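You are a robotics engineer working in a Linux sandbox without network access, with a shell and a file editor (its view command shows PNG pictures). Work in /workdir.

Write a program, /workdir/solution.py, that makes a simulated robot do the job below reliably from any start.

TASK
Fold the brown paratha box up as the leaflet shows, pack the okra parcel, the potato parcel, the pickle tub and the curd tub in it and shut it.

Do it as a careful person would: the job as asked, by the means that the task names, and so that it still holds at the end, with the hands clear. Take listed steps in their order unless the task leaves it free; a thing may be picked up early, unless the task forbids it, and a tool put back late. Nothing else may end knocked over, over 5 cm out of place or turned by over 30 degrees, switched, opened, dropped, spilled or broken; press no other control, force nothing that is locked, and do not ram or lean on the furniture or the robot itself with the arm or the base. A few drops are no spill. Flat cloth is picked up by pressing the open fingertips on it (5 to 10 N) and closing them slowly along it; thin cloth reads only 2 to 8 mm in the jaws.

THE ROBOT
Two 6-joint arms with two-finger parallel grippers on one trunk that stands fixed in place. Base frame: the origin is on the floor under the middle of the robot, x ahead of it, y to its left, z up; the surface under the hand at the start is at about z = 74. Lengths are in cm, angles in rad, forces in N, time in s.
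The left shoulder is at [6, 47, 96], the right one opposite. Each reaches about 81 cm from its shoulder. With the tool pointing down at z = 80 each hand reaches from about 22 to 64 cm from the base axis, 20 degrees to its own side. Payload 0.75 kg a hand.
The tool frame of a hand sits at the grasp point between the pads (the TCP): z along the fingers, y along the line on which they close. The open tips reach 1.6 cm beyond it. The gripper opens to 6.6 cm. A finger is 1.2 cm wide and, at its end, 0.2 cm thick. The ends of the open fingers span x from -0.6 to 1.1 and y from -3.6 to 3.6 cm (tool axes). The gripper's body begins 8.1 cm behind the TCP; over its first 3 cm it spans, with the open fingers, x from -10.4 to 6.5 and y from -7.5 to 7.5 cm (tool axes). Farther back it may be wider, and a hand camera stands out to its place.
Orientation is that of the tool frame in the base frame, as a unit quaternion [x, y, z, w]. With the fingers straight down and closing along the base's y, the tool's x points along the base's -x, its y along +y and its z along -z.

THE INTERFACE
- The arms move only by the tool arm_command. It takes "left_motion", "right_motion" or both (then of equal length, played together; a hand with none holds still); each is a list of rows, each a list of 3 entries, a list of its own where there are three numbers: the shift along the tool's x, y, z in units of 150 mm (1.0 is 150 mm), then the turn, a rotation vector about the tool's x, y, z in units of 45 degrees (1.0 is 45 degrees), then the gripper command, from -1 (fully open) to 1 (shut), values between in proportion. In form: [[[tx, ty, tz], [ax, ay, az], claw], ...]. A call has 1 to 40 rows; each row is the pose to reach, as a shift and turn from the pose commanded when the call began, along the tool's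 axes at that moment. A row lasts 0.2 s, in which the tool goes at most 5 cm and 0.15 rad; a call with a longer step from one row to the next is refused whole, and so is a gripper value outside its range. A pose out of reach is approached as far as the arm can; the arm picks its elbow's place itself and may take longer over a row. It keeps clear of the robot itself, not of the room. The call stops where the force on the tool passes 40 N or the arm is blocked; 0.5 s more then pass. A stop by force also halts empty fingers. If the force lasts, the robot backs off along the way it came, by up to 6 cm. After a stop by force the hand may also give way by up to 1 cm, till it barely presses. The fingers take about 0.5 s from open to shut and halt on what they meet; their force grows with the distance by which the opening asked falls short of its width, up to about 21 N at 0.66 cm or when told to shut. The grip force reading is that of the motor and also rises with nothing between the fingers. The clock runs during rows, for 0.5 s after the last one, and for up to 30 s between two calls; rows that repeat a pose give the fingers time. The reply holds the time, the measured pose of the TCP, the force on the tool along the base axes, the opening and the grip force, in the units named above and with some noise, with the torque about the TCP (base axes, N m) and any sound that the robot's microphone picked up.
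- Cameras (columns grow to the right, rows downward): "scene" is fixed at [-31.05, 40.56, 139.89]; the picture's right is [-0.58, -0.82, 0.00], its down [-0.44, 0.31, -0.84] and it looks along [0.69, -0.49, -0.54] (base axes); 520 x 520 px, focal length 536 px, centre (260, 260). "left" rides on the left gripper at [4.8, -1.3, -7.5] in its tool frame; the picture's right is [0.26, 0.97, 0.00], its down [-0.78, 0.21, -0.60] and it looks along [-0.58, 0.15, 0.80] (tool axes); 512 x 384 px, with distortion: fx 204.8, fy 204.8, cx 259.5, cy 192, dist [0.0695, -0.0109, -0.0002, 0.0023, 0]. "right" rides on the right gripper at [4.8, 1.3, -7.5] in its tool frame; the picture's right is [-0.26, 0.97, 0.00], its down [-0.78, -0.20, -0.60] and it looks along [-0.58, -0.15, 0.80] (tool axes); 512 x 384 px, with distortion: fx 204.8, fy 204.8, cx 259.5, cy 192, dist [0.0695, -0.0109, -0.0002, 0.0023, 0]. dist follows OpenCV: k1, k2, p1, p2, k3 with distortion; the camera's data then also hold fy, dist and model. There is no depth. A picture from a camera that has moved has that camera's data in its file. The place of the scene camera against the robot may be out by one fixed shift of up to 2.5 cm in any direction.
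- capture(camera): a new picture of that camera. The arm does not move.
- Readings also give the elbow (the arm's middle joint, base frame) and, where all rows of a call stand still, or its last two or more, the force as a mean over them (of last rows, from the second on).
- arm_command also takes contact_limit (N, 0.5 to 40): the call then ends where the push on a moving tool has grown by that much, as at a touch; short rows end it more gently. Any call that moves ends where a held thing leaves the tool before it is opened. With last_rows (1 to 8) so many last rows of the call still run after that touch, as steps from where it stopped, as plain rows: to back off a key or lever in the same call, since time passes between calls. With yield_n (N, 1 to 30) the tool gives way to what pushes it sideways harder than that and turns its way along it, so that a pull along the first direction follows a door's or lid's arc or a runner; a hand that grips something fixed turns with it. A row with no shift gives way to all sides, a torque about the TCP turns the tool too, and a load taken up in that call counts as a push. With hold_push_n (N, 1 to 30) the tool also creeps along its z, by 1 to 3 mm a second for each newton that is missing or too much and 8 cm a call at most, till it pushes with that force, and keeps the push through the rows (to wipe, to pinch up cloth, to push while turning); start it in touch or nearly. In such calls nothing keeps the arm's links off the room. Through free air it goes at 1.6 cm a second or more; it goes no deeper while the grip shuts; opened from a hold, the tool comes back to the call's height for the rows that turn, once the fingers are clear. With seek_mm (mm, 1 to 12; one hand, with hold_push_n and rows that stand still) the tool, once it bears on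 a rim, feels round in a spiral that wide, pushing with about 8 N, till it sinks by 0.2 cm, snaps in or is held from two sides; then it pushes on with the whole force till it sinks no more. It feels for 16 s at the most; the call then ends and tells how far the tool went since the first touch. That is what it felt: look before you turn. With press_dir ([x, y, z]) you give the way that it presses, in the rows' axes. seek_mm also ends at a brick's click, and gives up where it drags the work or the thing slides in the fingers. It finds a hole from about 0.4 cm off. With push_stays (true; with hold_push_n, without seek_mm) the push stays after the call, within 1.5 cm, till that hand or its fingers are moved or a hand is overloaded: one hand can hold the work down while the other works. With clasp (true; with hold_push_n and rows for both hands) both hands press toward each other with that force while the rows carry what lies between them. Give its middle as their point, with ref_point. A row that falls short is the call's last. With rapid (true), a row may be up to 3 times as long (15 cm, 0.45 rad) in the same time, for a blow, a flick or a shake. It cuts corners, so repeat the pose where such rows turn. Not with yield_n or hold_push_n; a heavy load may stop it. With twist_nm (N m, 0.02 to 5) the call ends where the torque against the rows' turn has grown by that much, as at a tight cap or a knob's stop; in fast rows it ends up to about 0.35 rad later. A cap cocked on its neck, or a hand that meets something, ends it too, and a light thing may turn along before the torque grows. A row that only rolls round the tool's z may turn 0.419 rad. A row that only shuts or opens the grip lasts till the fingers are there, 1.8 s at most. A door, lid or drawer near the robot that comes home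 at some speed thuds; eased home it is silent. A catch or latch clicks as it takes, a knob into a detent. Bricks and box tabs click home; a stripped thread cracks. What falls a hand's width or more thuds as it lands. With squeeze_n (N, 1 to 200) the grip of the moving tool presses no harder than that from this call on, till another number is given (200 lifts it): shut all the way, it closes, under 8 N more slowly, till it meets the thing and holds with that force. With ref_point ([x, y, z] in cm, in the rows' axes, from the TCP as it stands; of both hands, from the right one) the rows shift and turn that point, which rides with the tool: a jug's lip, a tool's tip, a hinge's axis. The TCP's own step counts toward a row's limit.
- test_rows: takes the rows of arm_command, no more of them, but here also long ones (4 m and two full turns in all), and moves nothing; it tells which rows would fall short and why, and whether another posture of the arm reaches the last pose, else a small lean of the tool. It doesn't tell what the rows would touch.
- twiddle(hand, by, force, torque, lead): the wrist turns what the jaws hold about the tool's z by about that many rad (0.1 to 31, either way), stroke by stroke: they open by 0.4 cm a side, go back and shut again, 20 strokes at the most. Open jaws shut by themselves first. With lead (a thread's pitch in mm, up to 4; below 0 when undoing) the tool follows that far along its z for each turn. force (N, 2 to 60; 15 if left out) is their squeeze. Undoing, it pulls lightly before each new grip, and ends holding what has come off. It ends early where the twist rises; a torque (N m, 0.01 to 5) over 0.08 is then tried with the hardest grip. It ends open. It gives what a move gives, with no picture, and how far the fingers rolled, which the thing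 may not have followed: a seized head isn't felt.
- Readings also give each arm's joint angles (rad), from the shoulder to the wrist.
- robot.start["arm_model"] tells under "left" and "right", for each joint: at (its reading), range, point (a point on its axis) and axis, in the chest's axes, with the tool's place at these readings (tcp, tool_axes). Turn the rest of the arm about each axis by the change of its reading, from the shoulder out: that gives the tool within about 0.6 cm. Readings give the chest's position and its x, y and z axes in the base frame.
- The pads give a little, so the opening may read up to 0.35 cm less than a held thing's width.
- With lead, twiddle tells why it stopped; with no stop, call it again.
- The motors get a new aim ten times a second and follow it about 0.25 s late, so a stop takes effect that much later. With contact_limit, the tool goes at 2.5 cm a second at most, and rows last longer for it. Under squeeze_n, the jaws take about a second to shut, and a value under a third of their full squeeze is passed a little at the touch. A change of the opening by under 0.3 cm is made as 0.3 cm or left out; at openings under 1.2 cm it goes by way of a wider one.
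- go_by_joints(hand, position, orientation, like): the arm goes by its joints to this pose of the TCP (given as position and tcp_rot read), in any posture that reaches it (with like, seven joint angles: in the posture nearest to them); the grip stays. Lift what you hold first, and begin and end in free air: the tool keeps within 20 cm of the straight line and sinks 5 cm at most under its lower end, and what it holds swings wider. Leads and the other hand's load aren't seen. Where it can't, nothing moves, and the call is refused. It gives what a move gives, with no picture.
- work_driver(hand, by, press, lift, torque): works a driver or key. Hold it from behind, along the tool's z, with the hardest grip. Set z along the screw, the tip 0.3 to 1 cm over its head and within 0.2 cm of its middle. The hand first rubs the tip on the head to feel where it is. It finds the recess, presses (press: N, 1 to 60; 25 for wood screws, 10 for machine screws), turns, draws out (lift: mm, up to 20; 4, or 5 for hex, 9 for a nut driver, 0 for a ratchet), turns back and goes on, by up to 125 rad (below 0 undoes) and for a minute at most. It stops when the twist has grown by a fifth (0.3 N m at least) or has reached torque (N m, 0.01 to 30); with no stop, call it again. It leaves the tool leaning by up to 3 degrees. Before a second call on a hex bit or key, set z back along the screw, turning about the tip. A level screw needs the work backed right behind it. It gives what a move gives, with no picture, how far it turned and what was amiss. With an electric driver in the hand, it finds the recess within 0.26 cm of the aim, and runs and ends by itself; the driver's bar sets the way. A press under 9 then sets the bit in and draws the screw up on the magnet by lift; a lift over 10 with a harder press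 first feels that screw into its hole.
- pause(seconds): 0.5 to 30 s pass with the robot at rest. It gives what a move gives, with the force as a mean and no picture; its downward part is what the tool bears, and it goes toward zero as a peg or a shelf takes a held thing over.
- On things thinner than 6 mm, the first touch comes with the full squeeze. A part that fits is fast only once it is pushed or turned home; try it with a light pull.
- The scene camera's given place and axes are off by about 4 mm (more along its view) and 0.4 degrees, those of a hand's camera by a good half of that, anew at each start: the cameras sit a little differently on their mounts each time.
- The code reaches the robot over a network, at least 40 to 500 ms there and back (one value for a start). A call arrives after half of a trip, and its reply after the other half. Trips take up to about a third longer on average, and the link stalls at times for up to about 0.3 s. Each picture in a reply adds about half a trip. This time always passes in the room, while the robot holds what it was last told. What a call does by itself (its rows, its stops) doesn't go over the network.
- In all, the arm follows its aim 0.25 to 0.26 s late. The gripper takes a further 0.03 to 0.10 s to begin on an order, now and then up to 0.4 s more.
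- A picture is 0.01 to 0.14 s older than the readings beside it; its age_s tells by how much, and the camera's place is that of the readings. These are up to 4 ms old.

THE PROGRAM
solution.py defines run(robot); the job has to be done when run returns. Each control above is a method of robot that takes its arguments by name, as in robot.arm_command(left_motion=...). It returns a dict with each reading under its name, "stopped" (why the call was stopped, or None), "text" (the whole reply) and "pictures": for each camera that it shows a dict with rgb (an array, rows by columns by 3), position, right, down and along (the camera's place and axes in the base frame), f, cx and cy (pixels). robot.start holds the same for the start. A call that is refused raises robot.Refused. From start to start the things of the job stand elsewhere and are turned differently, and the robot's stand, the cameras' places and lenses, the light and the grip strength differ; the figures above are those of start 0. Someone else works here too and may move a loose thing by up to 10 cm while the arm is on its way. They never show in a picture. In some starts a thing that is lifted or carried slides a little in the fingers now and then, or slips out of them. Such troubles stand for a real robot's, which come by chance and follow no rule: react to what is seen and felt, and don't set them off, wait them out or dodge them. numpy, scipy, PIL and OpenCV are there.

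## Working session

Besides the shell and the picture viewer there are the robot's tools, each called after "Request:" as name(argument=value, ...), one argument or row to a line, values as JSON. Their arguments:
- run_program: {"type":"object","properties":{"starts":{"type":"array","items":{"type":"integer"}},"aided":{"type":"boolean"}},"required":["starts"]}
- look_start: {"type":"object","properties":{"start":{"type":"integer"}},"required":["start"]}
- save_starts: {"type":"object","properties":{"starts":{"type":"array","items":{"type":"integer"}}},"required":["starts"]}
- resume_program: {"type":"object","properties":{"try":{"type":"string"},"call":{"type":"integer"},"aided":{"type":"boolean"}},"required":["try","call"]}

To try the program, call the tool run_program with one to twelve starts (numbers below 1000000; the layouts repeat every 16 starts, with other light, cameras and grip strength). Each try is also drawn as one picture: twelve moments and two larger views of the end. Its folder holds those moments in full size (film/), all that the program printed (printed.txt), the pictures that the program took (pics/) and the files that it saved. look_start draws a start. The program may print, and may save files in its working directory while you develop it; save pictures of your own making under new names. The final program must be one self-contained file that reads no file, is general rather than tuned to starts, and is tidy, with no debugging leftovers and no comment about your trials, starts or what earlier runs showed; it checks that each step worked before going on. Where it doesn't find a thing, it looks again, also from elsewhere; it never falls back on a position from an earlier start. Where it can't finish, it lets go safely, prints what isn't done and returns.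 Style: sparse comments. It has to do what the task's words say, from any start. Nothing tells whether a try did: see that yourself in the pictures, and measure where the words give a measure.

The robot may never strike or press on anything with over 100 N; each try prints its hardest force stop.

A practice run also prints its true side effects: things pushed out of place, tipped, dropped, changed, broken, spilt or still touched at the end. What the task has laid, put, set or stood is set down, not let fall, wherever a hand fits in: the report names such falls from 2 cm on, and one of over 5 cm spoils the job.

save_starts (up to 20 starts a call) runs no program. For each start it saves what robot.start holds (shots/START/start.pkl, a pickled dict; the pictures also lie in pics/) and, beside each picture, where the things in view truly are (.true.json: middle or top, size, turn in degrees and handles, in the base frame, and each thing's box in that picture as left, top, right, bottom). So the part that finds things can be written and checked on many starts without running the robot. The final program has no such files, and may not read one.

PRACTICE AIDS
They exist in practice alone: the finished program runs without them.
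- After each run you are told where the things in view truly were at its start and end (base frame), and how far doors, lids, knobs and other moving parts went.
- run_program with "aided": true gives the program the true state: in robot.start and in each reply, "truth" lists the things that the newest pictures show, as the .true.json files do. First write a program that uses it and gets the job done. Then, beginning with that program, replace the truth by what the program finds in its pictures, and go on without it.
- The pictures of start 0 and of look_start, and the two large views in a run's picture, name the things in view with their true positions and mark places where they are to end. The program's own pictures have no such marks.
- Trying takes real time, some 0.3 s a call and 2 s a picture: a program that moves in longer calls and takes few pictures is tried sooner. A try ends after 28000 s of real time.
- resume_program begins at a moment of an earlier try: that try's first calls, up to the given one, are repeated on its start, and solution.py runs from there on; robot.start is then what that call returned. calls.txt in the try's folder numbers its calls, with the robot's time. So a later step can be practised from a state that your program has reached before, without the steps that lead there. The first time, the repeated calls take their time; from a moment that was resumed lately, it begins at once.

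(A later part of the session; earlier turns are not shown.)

```bash
cd /workdir/src; wc -l *.py; cat kin.py rig.py
```

```text
   13 c1.py
  119 dbg.py
  100 eyes.py
   48 job.py
  154 kin.py
   21 lg.py
   38 lib.py
  152 rig.py
   33 room.py
  271 see.py
  247 shop.py
   16 t1.py
   12 t2.py
   26 t3.py
   21 t4.py
  362 works.py
 1633 total
import copy
import itertools
import math
import re

import cv2
import numpy as np
from scipy.ndimage import distance_transform_edt, map_coordinates
from scipy.optimize import least_squares
from scipy.spatial.transform import Rotation

HANDS = ("left", "right")
UP = np.array([0.0, 0.0, 1.0])
TABLE = 74.0
TRUNK = 17.4
FULL_GAP = 6.6


def vec(*v):
    return np.array(v, float)


def unit(v):
    v = np.asarray(v, float)
    return v / np.linalg.norm(v)


def rot(v):
    return cv2.Rodrigues(np.asarray(v, float).reshape(3, 1))[0]


def rotvec(R):
    return Rotation.from_matrix(R).as_rotvec()


def rot_about(k, a):
    i, j = (k + 1) % 3, (k + 2) % 3
    R, c, s = np.zeros(np.shape(a) + (3, 3)), np.cos(a), np.sin(a)
    R[..., i, i], R[..., j, j], R[..., j, i], R[..., i, j], R[..., k, k] = c, c, s, -s, 1
    return R


def rot_y(a):
    return rot_about(1, a)


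def rot_z(a):
    return rot_about(2, a)


def polar(degrees):
    return vec(math.cos(math.radians(degrees)), math.sin(math.radians(degrees)))


def wrap(a):
    return (a + math.pi) % (2 * math.pi) - math.pi


def axes(z, y):
    """Tool orientation with the fingers along z, closing as nearly as possible along y."""
    z = unit(z)
    y = unit(np.asarray(y, float) - z * np.dot(y, z))
    return np.column_stack([np.cross(y, z), y, z])


DOWN = axes(-UP, (0, 1, 0))


class Arm:
    """Kinematics of one arm; `error` holds joint offsets, base turn and shift, camera turn and shift."""

    USED = [0, 1, 3, 4, 5, 6]
    STIFFNESS = np.array([7000.0, 24000.0, 20000.0, 12000.0, 16000.0, 3000.0])
    BODY = np.array([(x, y, z) for x, y in ((-10.4, 0), (6.5, 0), (2.5, 7.5), (2.5, -7.5), (-2.5, 7.5), (-2.5, -7.5))
                     for z in (-8.1, -12)])

    def __init__(self, hand, start):
        model = start["arm_model"][hand]
        points = np.array(model["point"])
        self.sign = -1.0 if hand == "left" else 1.0
        self.shoulder = points[1] + np.round(start["chest position"], 1)
        self.upper = np.linalg.norm(points[3] - points[1])
        self.fore = np.linalg.norm(points[5] - points[3])
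        self.hand = np.linalg.norm(np.array(model["tcp"]) - points[5])
        elbow = points[3] - points[1]
        heading = self.sign * model["at"][0]
        reach = elbow[0] * math.cos(heading) + elbow[1] * math.sin(heading)
        self.crank = math.atan2(reach, elbow[2]) - model["at"][1]
        self.range = np.array(model["range"])[self.USED]
        self.error = np.zeros(18)

    def forward(self, q):
        turn = rot_z(self.sign * q[0])
        elbow = self.shoulder + turn @ rot_y(q[1] + self.crank)[:, 2] * self.upper
        fore = turn @ rot_y(q[1] + q[2])
        R = fore @ rot_z(self.sign * q[3]) @ rot_y(q[4]) @ rot_z(self.sign * q[5])
        return elbow + fore[:, 2] * self.fore + R[:, 2] * self.hand, R

    def inverse(self, p, R, near=None):
        """Joint angles with the elbow up, and the reach that is left over."""
        d = p - R[..., 2] * self.hand - self.shoulder
        heading, slope = np.arctan2(d[..., 1], d[..., 0]), np.arctan2(np.hypot(d[..., 0], d[..., 1]), d[..., 2])
        far = np.linalg.norm(d, axis=-1)
        inner = [np.arccos(np.clip((a * a + far * far - b * b) / (2 * a * far), -1, 1))
                 for a, b in ((self.upper, self.fore), (self.fore, self.upper))]
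        lift, fore = slope - inner[0] - self.crank, slope + inner[1]
        W = (rot_z(heading) @ rot_y(fore)).swapaxes(-1, -2) @ R
        roll, spin = np.arctan2(W[..., 1, 2], W[..., 0, 2]), np.arctan2(W[..., 2, 1], -W[..., 2, 0])
        bend = np.arccos(np.clip(W[..., 2, 2], -1, 1))
        q = np.stack([self.sign * heading, lift, fore - lift, self.sign * roll, bend, self.sign * spin], -1)
        if near is not None:
            flipped = np.r_[q[:3], q[3] + math.pi, -bend, q[5] + math.pi]
            q = min((near + wrap(o - near) for o in (q, flipped)), key=lambda o: np.abs(o - near).sum())
        return q, self.upper + self.fore - far

    def give(self, q, force, at):
        """How far the soft joints must be driven past q to push with this force at a point of the tool."""
        p, R = self.forward(q)
        moved = [self.forward(q + d) for d in 1e-5 * np.eye(6)]
        return np.array([force @ (p1 - p + (R1 - R) @ at) for p1, R1 in moved]) / 1e-5 / self.STIFFNESS

    def true_pose(self, q, error=None):
        e = self.error if error is None else error
        p, R = self.forward(q + e[:6])
        base = rot(e[6:9])
        return self.shoulder + base @ (p - self.shoulder) + e[9:12], base @ R

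    def joints_for(self, p, R, near=None):
        e = self.error
        base = rot(e[6:9])
        q, spare = self.inverse(self.shoulder + (p - e[9:12] - self.shoulder) @ base, base.T @ R,
                                None if near is None else near + e[:6])
        return q - e[:6], spare

    def off_trunk(self, p, R):
        return p[..., 0] + (R[..., 0, :] @ self.BODY.T).min(-1) - TRUNK - 0.8

    def slack(self, p, R):
        """By about how many cm a pose is clear of the limits of the arm; takes arrays of poses too."""
        q, spare = self.joints_for(p, R)
        limits = 14 * np.minimum(q - self.range[:, 0], self.range[:, 1] - q).min(-1) - 0.2
        wrist = 12 * np.minimum(q[..., 4] - 0.3, 2.0 - np.abs(q[..., 3]))
        return np.minimum.reduce([spare - 0.3, limits, wrist, self.off_trunk(p, R)])

    def corrected(self, q, p, R, error=None):
        """The true place of a frame on the gripper that reads as (p, R) at joint angles q."""
        p0, R0 = self.forward(q)
        p1, R1 = self.true_pose(q, error)
        return p1 + R1 @ R0.T @ (p - p0), R1 @ R0.T @ R

    def camera(self, q, p, R, error=None):
        e = self.error if error is None else error
        p, R = self.corrected(q, p, R, e)
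        return p + R @ e[15:18], R @ rot(e[12:15])


class Trouble(Exception):
    """A step of the job did not work."""


class Rig:
    """Moves the hands along paths given as true poses in the base frame."""

    FRICTION = np.array([0.004, 0.010, 0.009, 0.006, 0.009, 0.007])
    LEVER = np.array([45.0, 45.0, 35.0, 15.0, 25.0, 8.0])

    def __init__(self, robot):
        self.robot = robot
        self.reading, self.clicks = robot.start, 0
        self.arms = {hand: Arm(hand, robot.start) for hand in HANDS}
        self.opening = {hand: self.gap(hand) for hand in HANDS}
        self.aim, self.target, self.lead, self.load, self.sag = {}, {}, {}, {}, {}
        for hand in HANDS:
            self.give_up(hand)

    def give_up(self, hand):
        """The robot has dropped its aim and holds the hand where it is."""
        self.aim[hand], self.target[hand] = self.read_pose(hand), self.joints(hand)
        self.lead[hand], self.load[hand], self.sag[hand] = np.zeros((3, 6))

    def joints(self, hand):
        return np.array(self.reading[hand + "_joint angles"])[Arm.USED]

    def read_pose(self, hand):
        return np.array(self.reading[hand + "_position"]), self.arms[hand].forward(self.joints(hand))[1]

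    def pose(self, hand):
        return self.arms[hand].corrected(self.joints(hand), *self.read_pose(hand))

    def goal(self, hand):
        return self.arms[hand].true_pose(self.target[hand])

    def gap(self, hand):
        return self.reading[hand + "_finger_gap"]

    def force(self, hand):
        return np.array(self.reading[hand + "_ft_force"])

    def look(self, camera):
        picture = dict(self.robot.capture(camera=camera)["pictures"][camera])
        picture["camera"] = camera
        if camera in HANDS:
            picture["joints"], picture["gap"] = self.joints(camera), self.gap(camera)
        return picture

    def rows(self, hand, ways, step, turn, push=None, at=(0.4, 0, 1.55)):
        """Joint angles, openings and loads, row by row, through (position, orientation[, opening]) waypoints."""
        arm, q, gap, load = self.arms[hand], self.target[hand], self.opening[hand], self.load[hand]
        p, R = self.goal(hand)
        out = []
        for number, way in enumerate(ways):
            p1, R1 = np.asarray(way[0], float), way[1]
            gap1 = way[2] if len(way) > 2 else gap
            w = rotvec(R.T @ R1)
            n = max(1, math.ceil(max(np.linalg.norm(p1 - p) / step, np.linalg.norm(w) / turn) - 1e-6))
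            for k in range(1, n + 1):
                q = arm.joints_for(p + (p1 - p) * k / n, R @ rot(w * k / n), q)[0]
                wanted = np.zeros(6) if push is None else arm.give(q, push, np.asarray(at, float))
                load = load + (wanted - load) / (1 if number else n - k + 1)
                out.append((q, gap + (gap1 - gap) * k / n, load))
            p, R, gap = p1, R1, gap1
        return out

    def play(self, hand, rows, carrying=False, **options):
        """Sends rows, led a little to make up for the joints' friction; tells if they all ran."""
        arm = self.arms[hand]
        while rows:
            (p0, R0), motion, passed = self.aim[hand], [], []
            p, R = p0, R0
            for number, (q, gap, load) in enumerate(rows):
                lead = np.clip(self.lead[hand] + 2 * (q - self.target[hand]), -self.FRICTION, self.FRICTION)
                p1, R1 = arm.forward(q + load + lead + self.sag[hand])
                w = rotvec(R.T @ R1)
                n = 1 + int(max(np.linalg.norm(p1 - p) / 4.9, np.linalg.norm(w) / 0.145))
                if len(motion) + n > 40:
                    break
                claw = 1.0 if gap <= 0 else float(np.clip((3.3 - gap) / 3.39, -1, 1))
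                for s in np.arange(1, n + 1) / n:
                    motion.append([(R0.T @ (p + s * (p1 - p) - p0) / 15).tolist(),
                                   (rotvec(R0.T @ R @ rot(s * w)) * 4 / math.pi).tolist(), claw])
                    passed.append(number + 1)
                p, R = self.aim[hand] = p1, R1
                self.target[hand], self.opening[hand], self.load[hand], self.lead[hand] = q, gap, load, lead
            self.reading = self.robot.arm_command(**{hand + "_motion": motion}, **options)
            self.clicks += "".join(re.findall(r"heard:.*", self.reading["text"])).count("click")
            let_go = re.search(r"stopped in row (\d+).*held thing left", self.reading["text"])
            if let_go and not carrying:
                self.aim[hand] = self.read_pose(hand)
                rows = rows[passed[int(let_go[1]) - 1] - 1:]
            elif self.reading["stopped"] or hand + " hand out of reach" in self.reading["text"]:
                self.give_up(hand)
                return False
            else:
                rows = rows[passed[-1]:]
        return True

    def move(self, hand, *ways, step=3.5, turn=0.09, push=None, at=(0.4, 0, 1.55), **options):
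        return self.play(hand, self.rows(hand, ways, step, turn, push, at), **options)

    def grip(self, hand, gap, **options):
        return self.play(hand, [(self.target[hand], gap, self.load[hand])] * 3, **options)

    def go(self, hand, *ways, within=0.15, **options):
        """A move through free air that works off what friction and sag leave between the hand and its target."""
        if not self.move(hand, *ways, **options):
            return False
        for _ in range(3):
            p, R = self.pose(hand)
            if np.linalg.norm(p - ways[-1][0]) + 8 * np.linalg.norm(rotvec(R.T @ ways[-1][1])) < 2 * within:
                break
            lack = self.target[hand] - self.joints(hand)
            lack = np.clip(lack, -0.03, 0.03) * (np.abs(lack) > 0.4 * within / self.LEVER)
            self.lead[hand] = np.where(lack * self.lead[hand] < 0, 0.5 * np.sign(lack) * self.FRICTION, self.lead[hand])
            self.sag[hand] = self.sag[hand] + lack
            if not self.play(hand, [(self.target[hand], self.opening[hand], self.load[hand])]):
                return False
        return True

    def travel(self, hand, p, R, gap=FULL_GAP, **options):
        """Goes through free air by the joints, which keeps the wrist from winding up; never lower than its ends."""
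        arm, q0 = self.arms[hand], self.target[hand]
        q1 = arm.joints_for(np.asarray(p, float), R)[0]
        poses = [arm.forward(q0 + s * (q1 - q0)) for s in np.linspace(0, 1, 21)]
        n = math.ceil(20 * max(max(np.linalg.norm(b[0] - a[0]) / 4.2, np.linalg.norm(rotvec(a[1].T @ b[1])) / 0.12)
                               for a, b in zip(poses, poses[1:])) + 1e-6)
        low = min(poses[0][0][2], poses[-1][0][2])
        near = min(arm.off_trunk(*poses[0]), arm.off_trunk(*poses[-1]), 1)
        rows = []
        for k in range(1, n + 1):
            q = q0 + k / n * (q1 - q0)
            p, R = arm.forward(q)
            aside = np.maximum(vec(near - arm.off_trunk(p, R), 0, low - p[2]), 0)
            rows.append((arm.inverse(p + aside, R, q)[0], gap, np.zeros(6)))
        return self.play(hand, rows, **options)

    def fly(self, hand, p, R, gap=FULL_GAP, over=0.0):
        """Rises to the height `over`, travels and comes down again."""
        p0, R0 = self.goal(hand)
        if p0[2] < over - 0.5:
            self.move(hand, (vec(*p0[:2], over), R0))
        arrived = self.travel(hand, vec(*p[:2], max(over, p[2])), R, gap)
        return arrived and (p[2] >= over or self.move(hand, (p, R)))

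    def park(self, hand, over=0.0):
        place = vec(30, 38 if hand == "left" else -52, 102)
        return np.linalg.norm(self.goal(hand)[0] - place) < 2 or self.fly(hand, place, DOWN, over=over)
```

```bash
cd /workdir/src; cat see.py
```

```text
def box_panels():
    """name: (parent, point on the hinge, direction in which it lies flat, outline), in the axes of the box floor."""
    def both(*half):
        return list(half) + [(-x, y) for x, y in half[::-1]]

    panels = {
        "floor": (None, (0, 0), (0, 0), both((9.6, -9.95), (9.6, 9.95))),
        "front wall": ("floor", (0, 9.95), (0, 1), both((9.55, 9.95), (9.55, 15.15))),
        "wall top": ("front wall", (0, 15.15), (0, 1), both((9.24, 15.15), (9.24, 15.6))),
        "inner wall": ("wall top", (0, 15.6), (0, 1), both((9.24, 15.6), (9.24, 20.69))),
        "back wall": ("floor", (0, -9.95), (0, -1), both((9.55, -15.23), (9.55, -9.95))),
        "lid": ("back wall", (0, -15.23), (0, -1), both((9.24, -34.45), (9.24, -15.23))),
        "lid flap": ("lid", (0, -34.45), (0, -1), both((7.7, -38.94), (9.0, -34.45))),
    }
    for s, side in ((1, "left"), (-1, "right")):
        def mirrored(*points):
            return [(s * x, y) for x, y in points][::s]

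        panels[side + " side"] = ("floor", (9.6 * s, 0), (s, 0), mirrored((9.6, -9.7), (14.79, -9.7), (14.79, 9.7), (9.6, 9.7)))
        panels[side + " front ear"] = (side + " side", (0, 9.7), (0, 1),
                                       mirrored((9.8, 9.7), (14.79, 9.7), (14.79, 13.5), (13.67, 15.71), (9.8, 15.71)))
        panels[side + " back ear"] = (side + " side", (0, -9.7), (0, -1),
                                      mirrored((9.8, -15.45), (13.67, -15.45), (14.79, -13.5), (14.79, -9.7), (9.8, -9.7)))
        panels[side + " lid wing"] = ("lid", (9.24 * s, 0), (s, 0), mirrored(
            (9.24, -34.04), (13.76, -32.22), (13.76, -20.6), (12.16, -17.66), (10.56, -16.04), (9.24, -15.65)))
    return panels


class Card:
    """The box as hinged panels. Its state is x, y, lift, two tilts and the heading, then each hinge's angle."""

    PANELS = box_panels()
    NAMES = list(PANELS)

    def __init__(self):
        self.state = np.zeros(5 + len(self.NAMES))
        self.hinges = [(self.NAMES.index(parent), vec(*point, 0), np.cross(vec(*out, 0), UP))
                       for parent, point, out, _ in self.PANELS.values() if parent]
        self.outlines = [np.array([(x, y, 0.0) for x, y in panel[3]]) for panel in self.PANELS.values()]
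        self.bounds = np.zeros((len(self.NAMES), 6, 3))
        edges, faces = [], []
        for k, corners in enumerate(self.outlines):
            for j, (a, b) in enumerate(zip(corners, np.roll(corners, -1, 0))):
                along, length = unit(b - a), np.linalg.norm(b - a)
                self.bounds[k, j] = along[1], -along[0], along[0] * a[1] - along[1] * a[0]
                hinged = [i for i, (parent, point, axis) in enumerate(self.hinges, 1) if k in (i, parent)
                          and np.linalg.norm(np.cross(a - point, axis)) + np.linalg.norm(np.cross(b - point, axis)) < 0.05]
                if hinged in ([], [k]):
                    edges += [(k, bool(hinged), *(a + s * along), *along) for s in np.arange(0.3, length - 0.2, 0.5)]
            grid = np.mgrid[-15:15:1.0, -39:21:1.0, 1:2].reshape(3, -1).T + (0.5, 0.3, 0)
            faces += [(k, x, y, 0) for x, y, _ in grid[(grid @ self.bounds[k, :len(corners)].T < -0.4).all(1)]]
        edges += [(0, 0, s * x, 9.51, 0, 1, 0, 0) for s in (1, -1) for x in np.arange(4, 7, 0.5)]
        edges, faces = np.array(edges), np.array(faces)
        tabs = (edges[:, 3] > 20.68) & (np.abs(np.abs(edges[:, 2]) - 5.35) < 1.75)
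        edges[tabs, 3] += 0.2
        self.edge_panel, self.creased, self.edge, self.tangent = edges[:, 0].astype(int), edges[:, 1] > 0, edges[:, 2:5], edges[:, 5:]
        self.face_panel, self.face = faces[:, 0].astype(int), faces[:, 1:]

    def index(self, name):
        return 5 + self.NAMES.index(name)

    def __getitem__(self, name):
        return math.degrees(self.state[self.index(name)])

    def __setitem__(self, name, angle):
        self.state[self.index(name)] = math.radians(angle)

    @property
    def centre(self):
        return vec(*self.state[:2], TABLE)

    @property
    def heading(self):
        return wrap(self.state[5])

    def at(self, x, y, z=0.0):
        return self.centre + self.towards(x, y, z)

    def towards(self, x, y, z=0.0):
        return rot_z(self.heading) @ vec(x, y, z)

    @property
    def place(self):
        return vec(*self.state[:2], self.heading)

    def posed(self, place=None, angles=()):
        """A copy of the box at another place (x, y, heading) or with other angles."""
        other = copy.copy(self)
        other.state = self.state.copy()
        other.state[[0, 1, 5]] = self.place if place is None else place
        for name in angles:
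            other[name] = angles[name]
        return other

    def rim(self):
        return self.placed(self.edge_panel[::4], self.edge[::4])

    def frames(self, state=None):
        state = self.state if state is None else state
        R, t = [rot((state[3], state[4], 0)) @ rot_z(state[5])], [state[:3] + (0, 0, TABLE + 0.1)]
        for (parent, point, axis), angle in zip(self.hinges, state[6:]):
            R.append(R[parent] @ rot(axis * angle))
            t.append(t[parent] + (R[parent] - R[-1]) @ point)
        return np.array(R), np.array(t)

    def placed(self, panel, points, state=None):
        R, t = self.frames(state)
        return np.einsum("...ij,...j->...i", R[panel], points) + t[panel]

    def hidden(self, points, eye, state):
        R, t = self.frames(state)
        a, b = np.einsum("kij,ki->kj", R, eye - t)[:, None], (points - t[:, None]) @ R
        hit = a + (b - a) * (a[..., 2:] / (a[..., 2:] - b[..., 2:] + 1e-12))
        hit[..., 2] = 1
        inside = (hit @ self.bounds.transpose(0, 2, 1) <= 1e-9).all(2)
        return (inside & (a[..., 2] * b[..., 2] < 0) & (np.abs(b[..., 2]) > 0.12)).any(0)

    def outline_in(self, view, state):
        """The edge points in view: which they are, their pixels and normals, and the pixels that each stands for."""
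        points = self.placed(self.edge_panel, self.edge, state)
        pixels = view.project(points)
        along = view.project(self.placed(self.edge_panel, self.edge + 0.5 * self.tangent, state)) - pixels
        length = np.linalg.norm(along, axis=1) + 1e-9
        seen = view.sample(view.clear, pixels) > 0.5
        seen &= ~(self.creased & (np.abs(state[5 + self.edge_panel]) < 0.5))
        seen[seen] = ~self.hidden(points[seen], view.p, state)
        return np.flatnonzero(seen), pixels[seen], along[seen, ::-1] * (1, -1) / length[seen, None], length[seen]

    def score(self, view, state):
        """How well a state explains the picture: edges where it has them, and card where its faces are."""
        which, pixels, normals, length = self.outline_in(view, state)
        edge = view.edge_profile(pixels, normals, vec(-1.2, 0, 1.2)).max(1)
        edge = edge ** 2 / (edge ** 2 + 0.04 ** 2)
        faces = view.sample(view.evidence, view.project(self.placed(self.face_panel, self.face, state)))
        return (edge - np.where(self.creased[which], 0.15, 0.4)) @ length + 4 * np.minimum(faces, 0).sum()

    def refine(self, view, state, spread, windows):
        """Draws the edges onto those of the picture; `spread` tells how far each part of the state may be off."""
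        free, first = np.flatnonzero(spread), state
        for window in windows:
            which, pixels, normals, _ = self.outline_in(view, state)
            offsets = np.linspace(-window, window, int(4 * window) + 1)
            profile = view.edge_profile(pixels, normals, offsets)
            best = (profile / (1 + (offsets / window) ** 2)).argmax(1)
            strength = profile[np.arange(len(best)), best]
            found = (strength > 0.03) & (best > 0) & (best < len(offsets) - 1)
            which, normals, goal = which[found], normals[found], (pixels + offsets[best, None] * normals)[found]

            def misfit(s):
                return ((view.project(self.placed(self.edge_panel[which], self.edge[which], s)) - goal) * normals).sum(1)

            error, scale = misfit(state), max(0.7, window / 4)
            slopes = np.array([misfit(state + d) - error for d in 1e-4 * np.eye(len(state))[free]]).T / 1e-4
            prior, step = (4 * scale / spread[free]) ** 2, np.zeros(len(free))
            for k in range(6):
                weight = np.minimum(strength[found] / 0.08, 1) / (1 + ((error + slopes @ step) / scale / (1 + 2 / 2 ** k)) ** 2)
                step = -np.linalg.solve(slopes.T * weight @ slopes + np.diag(prior), slopes.T * weight @ error + prior * (state - first)[free])
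            state = state.copy()
            state[free] += step
        good = np.abs(misfit(state)) < 1.2
        return state, (which[good], goal[good], normals[good]), good.sum() / max(len(pixels), 1)

    def search(self, views, state, turn, reach):
        """The place where the card's outline, cast on the table, covers most of the brown in the pictures."""
        cell, half = 0.5, 90
        size = half + int(reach / cell)
        grid = np.mgrid[-size:size + 1, -size:size + 1, 0:1].reshape(3, -1).T * cell + (state[0], state[1], TABLE)
        brown = sum(view.sample(view.evidence, view.project(grid)) for view in views).reshape(2 * size + 1, -1)
        best, eye = (-np.inf, state), views[0].p
        for angle in np.radians(np.arange(-turn, turn + 1, 2.5)):
            trial = state + angle * np.eye(len(state))[5]
            shadow = np.zeros((2 * half + 1,) * 2, np.float32)
            for k, corners in enumerate(self.outlines):
                rays = self.placed(k, corners, trial) - eye
                cast = eye + rays * ((TABLE - eye[2]) / np.minimum(rays[:, 2:], -3))
                cv2.fillConvexPoly(shadow, np.round((cast[:, 1::-1] - state[1::-1]) / cell + half).astype(np.int32), 1.0)
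            _, top, _, (j, i) = cv2.minMaxLoc(cv2.matchTemplate(brown.astype(np.float32), shadow, cv2.TM_CCORR))
            if top > best[0]:
                trial[:2] += (vec(i, j) + half - size) * cell
                best = top, trial
        return best[1]

    def scan(self, view, state, name, low, high):
        angles = np.radians(np.arange(low, high + 1, 3.0))
        trials = np.tile(state, (len(angles), 1))
        trials[:, self.index(name)] = angles
        doubt = 8 * np.abs(angles - self.state[self.index(name)])
        return trials[np.argmax([self.score(view, trial) for trial in trials] - doubt)]

    def track(self, view, unsure):
        """Updates the state from a picture; `unsure` gives the range of each hinge that has been worked on.
        Returns the share of the edges in view that were found."""
        spread = np.r_[3, 3, 0, 0, 0, 0.2, np.full(len(self.hinges), 0.08)]
        rigid = spread * (np.arange(len(spread)) < 6)
        spread[[self.index(name) for name in unsure]] = 0.4
        results = []
        for state in (self.state, self.search([view], self.state, 30, 13)):
            state = self.refine(view, state, rigid, (14, 9, 5))[0]
            for _ in range(2):
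                for name, (low, high) in unsure.items():
                    state = self.scan(view, state, name, low, high)
                state, _, share = self.refine(view, state, spread, (7, 4, 3, 2))
            results.append((self.score(view, state), share, state))
        _, share, self.state = max(results, key=lambda result: result[0])
        return share


class View:
    """A picture of a hand's camera, rid of its distortion, with the camera's true place."""

    FINGERS = ([(194, 166), (200, 180), (160, 383), (0, 383), (0, 246)], [(328, 132), (511, 138), (511, 383), (462, 383), (328, 150)])

    def __init__(self, picture, arm, tints):
        self.arm, self.joints = arm, picture["joints"]
        u, _, vt = np.linalg.svd(np.column_stack([picture["right"], picture["down"], picture["along"]]))
        self.read = np.array(picture["position"], float), u @ vt
        self.place()
        self.focal, self.middle = vec(picture["f"], picture["fy"]), vec(picture["cx"], picture["cy"])
        K = np.array([[self.focal[0], 0, self.middle[0]], [0, self.focal[1], self.middle[1]], [0, 0, 1]])
        raw = np.asarray(picture["rgb"], np.uint8)
        maps = cv2.initUndistortRectifyMap(K, np.array(picture["dist"], float), None, K, raw.shape[1::-1], cv2.CV_32FC1)
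        self.rgb = cv2.remap(raw, *maps, cv2.INTER_CUBIC, borderMode=cv2.BORDER_REPLICATE)
        clear = np.ones(raw.shape[:2], np.uint8)
        for finger in np.array(self.FINGERS):
            cv2.fillPoly(clear, [finger if picture["camera"] == "right" else finger * (-1, 1) + (516, 0)], 0)
        clear = cv2.remap(cv2.erode(clear, np.ones((21, 21))), *maps, cv2.INTER_NEAREST)

        logs = np.log(cv2.GaussianBlur(self.rgb.astype(np.float32), (0, 0), 0.8) + 4)
        light, red, yellow = logs.mean(2), logs[..., 0] - logs[..., 1], logs[..., 1] - logs[..., 2]
        lit = (clear > 0) & (light > 3.7)
        tints += np.histogram2d(red[lit], yellow[lit], 100, [(-0.3, 0.7)] * 2)[0]
        counts = cv2.GaussianBlur(tints, (0, 0), 2)
        tint = np.add(np.unravel_index((counts[25:, 22:] * counts[:-25, :-22]).argmax(), (75, 78)), (25.5, 22.5)) / 100 - 0.3
        self.light, self.red, self.yellow = light, red - tint[0], yellow - tint[1]
        warmth = self.red + self.yellow
        card = (warmth > -0.2) & (warmth < 0.55) & (np.abs(self.red - 0.7 * self.yellow) < 0.14)
        self.level = np.median(light[card & lit]) if (card & lit).any() else 4.7
        dark = cv2.morphologyEx((light < self.level - 1.0).astype(np.uint8), cv2.MORPH_OPEN, np.ones((7, 7)))
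        self.clear = (cv2.erode(clear, np.ones((5, 5)), borderValue=0) > cv2.dilate(dark, np.ones((11, 11)))).astype(np.float32)
        self.evidence = self.clear * np.where(card, 1, -1).astype(np.float32)
        off = np.hypot(*(cv2.GaussianBlur(np.float32(c), (0, 0), 1) for c in (self.red + 0.25, self.yellow + 0.22)))
        self.bare = self.clear * (off < 0.06) * (light < self.level + 0.4)

        near = cv2.dilate(cv2.medianBlur(card.astype(np.uint8), 3), np.ones((5, 5))) * self.clear
        slopes = [[cv2.Sobel(c, cv2.CV_32F, *d, scale=0.125) for d in ((1, 0), (0, 1))] for c in (light, 1.2 * warmth.astype(np.float32))]
        self.tensor = [cv2.GaussianBlur(sum(s[i] * s[j] for s in slopes), (0, 0), 0.9) * near for i, j in ((0, 0), (0, 1), (1, 1))]

    def place(self, error=None):
        self.p, self.R = self.arm.camera(self.joints, *self.read, error)

    def project(self, points):
        q = (points - self.p) @ self.R
        return np.where(q[..., 2:] > 1, q[..., :2] / np.maximum(q[..., 2:], 1) * self.focal + self.middle, -1e3)

    def cast(self, pixels, height):
        """Where the rays through these pixels meet a level plane."""
        flat = (np.asarray(pixels, float) - self.middle) / self.focal
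        rays = np.concatenate([flat, np.ones_like(flat[..., :1])], -1) @ self.R.T
        return self.p + rays * (height - self.p[2]) / np.minimum(rays[..., 2:], -1e-3)

    @staticmethod
    def sample(image, pixels):
        return map_coordinates(image, [pixels[..., 1], pixels[..., 0]], order=1)

    def edge_profile(self, pixels, normals, offsets):
        along = pixels[:, None] + offsets[:, None] * normals[:, None]
        xx, xy, yy = (self.sample(image, along) for image in self.tensor)
        x, y = normals[:, :1], normals[:, 1:]
        return np.sqrt(np.maximum(x * x * xx + 2 * x * y * xy + y * y * yy, 0))
```

```bash
cd /workdir/src; cat eyes.py room.py shop.py
```

```text
class Eyes:
    """Keeps track of the box with the hand cameras, and learns from the flat blank where the hands truly are."""

    SPREAD = np.repeat([0.08, 0.08, 0.01, 0.7, 0.005, 0.3], 3)

    def __init__(self, rig):
        self.rig, self.card = rig, Card()
        self.tints = {hand: np.zeros((100, 100)) for hand in HANDS}

    def view(self, hand):
        return View(self.rig.look(hand), self.rig.arms[hand], self.tints[hand])

    @staticmethod
    def facing(p, target, roll):
        """The orientation at p that has the target in the clear part of the picture."""
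        return axes(target - p, rot_z(math.radians(roll))[:, 1]) @ rot_y(0.2)

    def find_blank(self):
        views = [self.view(hand) for hand in HANDS[::-1]]
        self.card.state[:2] = 38, -20
        self.card.state = self.card.search(views, self.card.state, 70, 35)

    def stations(self, hand, count):
        """Poses from which to look at the blank, as unlike each other as may be, in a short tour."""
        rig, target = self.rig, self.card.at(0, -4 if hand == "right" else 6)
        options = []
        for x, y, z, roll in itertools.product((27, 34, 41), range(-21, 43, 7), (91, 101), range(-90, 91, 45)):
            p = vec(x, target[1] + y, z)
            R = self.facing(p, target, roll)
            q = rig.arms[hand].joints_for(p, R)[0]
            if rig.arms[hand].slack(p, R) > 0.5 and abs(q[3]) < 1.4 and R[2, 2] < -0.62:
                options.append((p, R, q * (2, 2, 2, 1, 1, 0.6)))
        if len(options) < count:
            raise Trouble("the %s hand cannot get a good look at the blank" % hand)
        joints = np.array([q for _, _, q in options])
        chosen = [np.linalg.norm(joints - joints.mean(0), axis=1).argmin()]
        while len(chosen) < count:
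            chosen.append(np.linalg.norm(joints[:, None] - joints[chosen], axis=2).min(1).argmax())
        tour = [chosen.pop(0)]
        while chosen:
            tour.append(chosen.pop(np.linalg.norm(joints[chosen] - joints[tour[-1]], axis=1).argmin()))
        return [options[k][:2] for k in tour]

    def sighting(self, view):
        """The blank's edge points in a picture whose camera may be off by some degrees."""
        card = self.card
        spread = np.r_[3, 3, 2, 0.1, 0.1, 0.1, np.zeros(len(card.hinges))]
        fits = [card.refine(view, state, spread, (24, 18, 12, 8, 5, 3, 2, 2))
                for state in (card.state, card.search([view], card.state, 30, 13))]
        state, points, share = max(fits, key=lambda fit: card.score(view, fit[0]))
        return (view, *points) if share > 0.7 and len(points[0]) > 80 else None

    def adjust(self, sightings):
        """Fits the arms' errors and the blank's place to the sightings; tells if they agree."""
        card, arms = self.card, list(self.rig.arms.values())
        spread = np.r_[self.SPREAD, self.SPREAD, 20, 20, 1]

        def state(x):
            return card.state + x[36:] @ np.eye(len(card.state))[[0, 1, 5]]

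        def misfit(x):
            points, parts = card.placed(card.edge_panel, card.edge, state(x)), [x / spread]
            for view, which, goal, normals in sightings:
                view.place(x[:36].reshape(2, 18)[arms.index(view.arm)])
                parts.append(((view.project(points[which]) - goal) * normals).sum(1) * 10 / math.sqrt(len(which)))
            return parts

        fit = least_squares(lambda x: np.concatenate(misfit(x)), np.r_[arms[0].error, arms[1].error, 0, 0, 0],
                            x_scale=np.minimum(spread, 1), max_nfev=15, ftol=1e-4)
        self.misfits = [np.linalg.norm(part) for part in misfit(fit.x)]
        agree = max(self.misfits) < 8
        if agree:
            arms[0].error, arms[1].error, card.state = fit.x[:18], fit.x[18:36], state(fit.x)
        return agree

    def calibrate(self):
        """Has each hand look at the blank from all round; begins anew if the blank was moved meanwhile."""
        rig = self.rig
        for _ in range(3):
            self.find_blank()
            sightings, views = [], []
            for hand, other in (HANDS[::-1], HANDS):
                rig.park(other)
                seen = 0
                for p, R in self.stations(hand, 9):
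                    rig.travel(hand, p, R)
                    views.append(self.view(hand))
                    sighting = self.sighting(views[-1])
                    if sighting and self.adjust(sightings + [sighting]):
                        sightings.append(sighting)
                        seen += 1
                if seen < 7:
                    break
            else:
                for view in views:
                    view.place()
                return views
        raise Trouble("the hand cameras did not see the blank well enough")


class Room:
    """A map of the table: its near edge, and how far each place is from what stands on it."""

    CELLS = np.mgrid[0:101, -100:61, TABLE:TABLE + 1].transpose(1, 2, 3, 0)[:, :, 0]
    HAND = np.vstack([Arm.BODY, [(0.4, 3.5, 1.6), (0.4, -3.5, 1.6), (0.4, 5, -3), (0.4, -5, -3)]])

    def __init__(self, views, card):
        seen, bare, brown = (sum(view.sample(getattr(view, kind), view.project(self.CELLS)) > 0.5 for view in views)
                             for kind in ("clear", "bare", "evidence"))
        table = bare > 0.3 * seen
        under = card.hidden((self.CELLS - UP).reshape(-1, 3), card.at(0, 0, 1e4), card.state).reshape(seen.shape)
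        free = table | ((cv2.dilate(np.uint8(under), np.ones((5, 5))) > 0) & (bare + brown > 0.5 * seen))
        self.edge = np.median(cv2.medianBlur(np.uint8(free), 3)[:, 30:130].argmax(0))
        free[:int(self.edge) + 3] = True
        free = cv2.morphologyEx(cv2.medianBlur(np.uint8(free), 3), cv2.MORPH_CLOSE, np.ones((3, 3)))
        free = cv2.morphologyEx(free, cv2.MORPH_OPEN, np.ones((5, 5))) > 0
        self.distance = np.where(free, distance_transform_edt(free) - 0.5, 0.5 - distance_transform_edt(~free))

    def clearance(self, points):
        """Takes things to rise from their outline no more steeply than the leaflet's stand."""
        level = map_coordinates(self.distance, [points[..., 0], points[..., 1] + 100], order=1, mode="nearest")
        return (level + 0.73 * (points[..., 2] - TABLE)).min(-1)

    def hand_slack(self, arm, p, R):
        points = p[..., None, :] + self.HAND @ R.swapaxes(-1, -2)
        backed = np.where(points[..., 2] < TABLE + 0.6, points[..., 0] - self.edge - 1, np.inf).min(-1)
        return np.minimum.reduce([arm.slack(p, R), self.clearance(points) - 0.5, backed])

    def box_slack(self, points):
        off_trunk = np.where(points[..., 2] > TABLE + 0.7, points[..., 0] - TRUNK - 1.2, np.inf).min(-1)
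        return np.minimum.reduce([self.clearance(points) - 0.5, off_trunk, points[..., 0].mean(-1) - self.edge - 3.5])


class Balked(Exception):
    """A hand was stopped on its way."""


class Crease:
    """Hand poses at a crease of the box; `out` points along the flat flap. One fingertip is inside, one outside."""

    def __init__(self, card, point, out, side, skew=0):
        self.point, self.out, self.side, self.skew = card.at(*point), card.towards(*out), side, skew

    def offset(self, finger, gap):
        return vec(0.4 - np.clip(self.skew / 20, -0.5, 0.5), -finger * self.side * gap / 2, 1.55)

    def pose(self, finger, along, height, lean, gap, ask=None):
        """The inner (-1) or outer (1) fingertip, or their middle (0), at this place."""
        upright = axes(-UP, -self.side * self.out) @ rot_y(math.radians(self.skew))
        R = rot(np.cross(self.out, UP) * math.radians(lean)) @ upright
        return self.point + along * self.out + height * UP - R @ self.offset(finger, gap), R, gap if ask is None else ask

    def between(self, outer, inner, less=0.0):
        span = np.subtract(outer, inner)
        gap = np.linalg.norm(span)
        return self.pose(1, *outer, math.degrees(math.atan2(span[1], span[0])), gap, max(0.01, gap - less))


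class Work:
    """A step on the box, with the hand poses and box shapes that it needs. The first pose is the one to look from."""

    hand, tries = "right", 4
    options, shapes, unsure = [(0,)], [{}], {}

    def __init__(self, shop):
        self.shop, self.rig, self.card = shop, shop.rig, shop.card
        self.handicap = dict.fromkeys(self.options, 0.0)
        self.trim = np.zeros(3)

    def cost(self, option):
        return self.handicap[option] + abs(option[0]) / 25

    def liking(self, places):
        return 0.0

    def setback(self):
        return 0.3

    def go(self, *ways, hand=None, **options):
        if not self.rig.go(hand or self.hand, *ways, **options):
            raise Balked

    def move(self, *ways, hand=None, **options):
        if not self.rig.move(hand or self.hand, *ways, **options):
            raise Balked

    def tip(self, k, finger):
        p, R = self.rig.pose(self.hand)
        d = p + R @ k.offset(finger, self.rig.gap(self.hand)) - k.point
        return d @ k.out, d[2]

    def bear(self, k, ways, want, gain=0.0, **options):
        """Follows waypoints while the inner fingertip presses; the push is trimmed towards the wanted force."""
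        rig = self.rig
        done = rig.move(self.hand, *ways, step=1.0, turn=0.06, push=want + self.trim, at=k.offset(-1, rig.gap(self.hand)), **options)
        if done:
            self.trim = self.trim + gain * np.clip(want + rig.force(self.hand), -8, 8)
        return done


class Drag(Work):
    """Takes a raised side by its faces and slides the box."""

    options = list(itertools.product((0, 15, -15), (0, 5, -5), (1, -1)))

    def cost(self, option):
        raised = self.card["left side" if option[2] > 0 else "right side"] > 55
        return super().cost(option) + abs(option[1]) / 10 + (option[2] < 0) / 2 if raised else np.inf

    def poses(self, card, skew, along, sign):
        k = Crease(card, (9.6 * sign, along), (sign, 0), sign, skew)
        return [("right", *k.pose(0, 0, height, 0, 5)[:2]) for height in (13, 1.5)]

    def do(self, place, skew, along, sign):
        rig, card, name = self.rig, self.card, "left side" if sign > 0 else "right side"
        k = Crease(card, (9.6 * sign, along), (sign, 0), sign, skew)
        middle = 2.6 * math.cos(math.radians(card[name]))
        self.go(k.pose(0, middle, 7.5, 0, 5), k.pose(0, middle, 1.5, 0, 5), squeeze_n=200)
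        self.move(k.pose(0, 0, 1.5, 0, 0.3, 0), step=0.4)
        rig.grip(self.hand, 0)
        ways = [self.poses(card.posed(between), skew, along, sign)[1][1:] for between in np.linspace(card.place, place, 5)[1:]]
        self.shop.unsure[name] = (50, 100)
        self.go(*ways, step=2.0, turn=0.06)
        card.state[[0, 1, 5]] = place
        rig.grip(self.hand, 5)
        self.move((ways[-1][0] + 7 * UP, ways[-1][1]))


class Shop:
    """Brings the box to where a step can be done, looks at it, and has the step done until it shows."""

    PLACES = np.mgrid[24:53:1.0, -44:-3:1.5, -0.7:0.71:0.07].reshape(3, -1).T

    def __init__(self, rig, eyes, room):
        self.rig, self.eyes, self.card, self.room = rig, eyes, eyes.card, room
        self.unsure, self.seen_from = {}, None

    @property
    def over(self):
        """A height at which the hands pass over the box."""
        return max(self.card.rim()[:, 2].max() + 5.5, TABLE + 11)

    def slack(self, work, option, places):
        """By about how many cm a step is feasible with the box at each of these places."""
        card = self.card.posed(np.zeros(3))
        turn, shift = rot_z(places[:, 2]), places * (1, 1, 0)
        slack = np.full(len(places), 2.0)
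        for hand, p, R in work.poses(card, *option):
            live = slack > -2
            slack[live] = np.minimum(slack[live], self.room.hand_slack(self.rig.arms[hand], turn[live] @ p + shift[live], turn[live] @ R))
        return slack

    def room_for(self, shapes, places):
        rims = np.vstack([self.card.posed(np.zeros(3), shape).rim()[::2] for shape in shapes])
        return self.room.box_slack(rims @ rot_z(places[:, 2]).swapaxes(1, 2) + (places * (1, 1, 0))[:, None])

    def rate(self, work, places):
        """The best option for each place, with its slack and its merit."""
        slack = np.array([self.slack(work, option, places) for option in work.options])
        merit = np.minimum(slack, 0.7 + 0.4 * (slack - 0.7)) + 3 * np.minimum(slack - 0.2, 0)
        merit -= np.array([work.cost(option) for option in work.options])[:, None]
        best, each = merit.argmax(0), np.arange(len(places))
        return best, slack[best, each], merit[best, each]

    def plan(self, work):
        """Where to slide the box for a step and how to hold it for that; None if it is best left where it is."""
        here, drag = self.card.place[None], Drag(self)
        (_, (slack,), (merit,)), room = self.rate(work, here), self.room_for(work.shapes, here)[0]
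        if min(slack, room + 0.5) > 0 and merit + work.liking(here) > -1.2:
            return None
        start = np.array([self.slack(drag, option, here)[0] - 10 * np.isinf(drag.cost(option)) for option in drag.options])
        if start.max() < -1:
            return None
        drag.options = [option for option, slack in zip(drag.options, start) if slack >= min(start.max(), 0.3)]
        rooms = self.room_for([{}] + work.shapes, self.PLACES)
        places, rooms = self.PLACES[rooms > -1], rooms[rooms > -1]
        _, _, merits = self.rate(work, places)
        holds, _, holding = self.rate(drag, places)
        merits += work.liking(places) + 3 * np.minimum(rooms - 0.5, 0) + 0.3 * np.minimum(rooms, 2.5) + np.minimum(holding, 0)
        merits -= np.linalg.norm((places - here) * (1, 1, 20), axis=1) / 40
        least = min(self.room_for([{}], here)[0], 0) - 0.3
        for k in np.argsort(-merits)[:1500]:
            if merits[k] < merit + work.liking(here) + 3 * min(room, 0) + 0.5:
                break
            way = np.linspace(here[0], places[k], 9)[1:-1]
            if self.room_for([{}], way).min() > least and self.slack(drag, drag.options[holds[k]], way).min() > min(start.max(), 0) - 0.3:
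                return places[k], drag.options[holds[k]]
        return None

    def vantage(self, hand, target, wish):
        """The pose nearest to a wished place from which a hand's camera faces the target."""
        ps = wish + np.mgrid[-12:13:3, -12:13:3, 0:1].reshape(3, -1).T
        options = [(p, self.eyes.facing(p, target, roll), roll) for p in ps for roll in range(-90, 91, 30)]
        p, R, roll = (np.array(column) for column in zip(*options))
        slack = np.minimum(self.room.hand_slack(self.rig.arms[hand], p, R), 10 * (-0.55 - R[:, 2, 2]))
        best = (20 * np.minimum(slack - 1, 0) - np.linalg.norm(p - wish, axis=1) - np.abs(roll) / 20).argmax()
        return p[best], R[best]

    def fly(self, hand, p, R, gap=FULL_GAP):
        if not self.rig.fly(hand, p, R, gap, self.over):
            raise Balked

    def track(self, hand):
        return self.card.track(self.eyes.view(hand), self.unsure)

    def watch(self, hand):
        """Updates the box from a hand's camera; looks from elsewhere if it is not plainly where it was thought to be."""
        card, was = self.card, self.card.state.copy()
        share = self.track(hand)
        if share < 0.55 or np.abs((card.state - was)[[0, 1, 5]] * (1, 1, 8)).max() > 2.5:
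            p, R = self.rig.goal(hand)
            sign = 1 if hand == "left" else -1
            for aside in ((-6, 10 * sign), (4, 14 * sign), (-8, 0), None):
                if share < 0.55:
                    card.state = was.copy()
                if aside is None:
                    raise Trouble("the box was lost from sight")
                wish = vec(*(card.centre[:2] + aside), max(self.over + 4, TABLE + 24))
                self.fly(hand, *self.vantage(hand, card.at(0, -3), wish))
                share = self.track(hand)
                if share >= 0.55:
                    break
        self.unsure, self.seen_from = {}, self.rig.goal(hand)[0]

    def hover(self, hand, p, R):
        """Looks at the box from this pose, unless the hand has just done so."""
        for _ in range(2):
            if self.seen_from is None or np.linalg.norm(self.seen_from - p) > 3.5:
                self.fly(hand, p, R)
                self.watch(hand)
                if np.linalg.norm(self.seen_from - p) < 3.5:
                    return

    def approach(self, work):
        for attempt in range(4):
            plan = self.plan(work) if attempt < 3 else None
            if plan:
                drag = Drag(self)
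                self.rig.park("left", self.over)
                self.hover(*drag.poses(self.card, *plan[1])[0])
                self.seen_from = None
                drag.do(plan[0], *plan[1])
            option = work.options[self.rate(work, self.card.place[None])[0][0]]
            before = self.slack(work, option, self.card.place[None])[0]
            if before < -1.5:
                continue
            pose = work.poses(self.card, *option)[0]
            self.rig.park(HANDS[pose[0] == "left"], self.over)
            self.hover(*pose)
            if self.slack(work, option, self.card.place[None])[0] > min(before, 0.3) - 0.6:
                return option
        raise Trouble("there is no place for the box at which the hands reach to " + work.title)

    def withdraw(self):
        """Lets go and lifts both hands off the box."""
        for hand in HANDS:
            p, R = self.rig.pose(hand)
            if p[2] < self.over - 1:
                self.rig.give_up(hand)
                self.rig.grip(hand, min(self.rig.gap(hand) + 1.2, FULL_GAP), squeeze_n=200)
                back = p - 4 * R[:, 2]
                self.rig.move(hand, (back, R), (vec(*back[:2], max(self.over, back[2])), R), step=2)

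    def carry_out(self, work):
        for _ in range(work.tries):
            try:
                option = self.approach(work)
                self.seen_from = None
                self.unsure.update(work.unsure)
                work.do(*option)
                self.hover(*work.poses(self.card, *option)[0])
                if work.done():
                    return
                work.handicap[option] += work.setback()
            except Balked:
                self.seen_from = None
                self.withdraw()
        raise Trouble("could not " + work.title)
```

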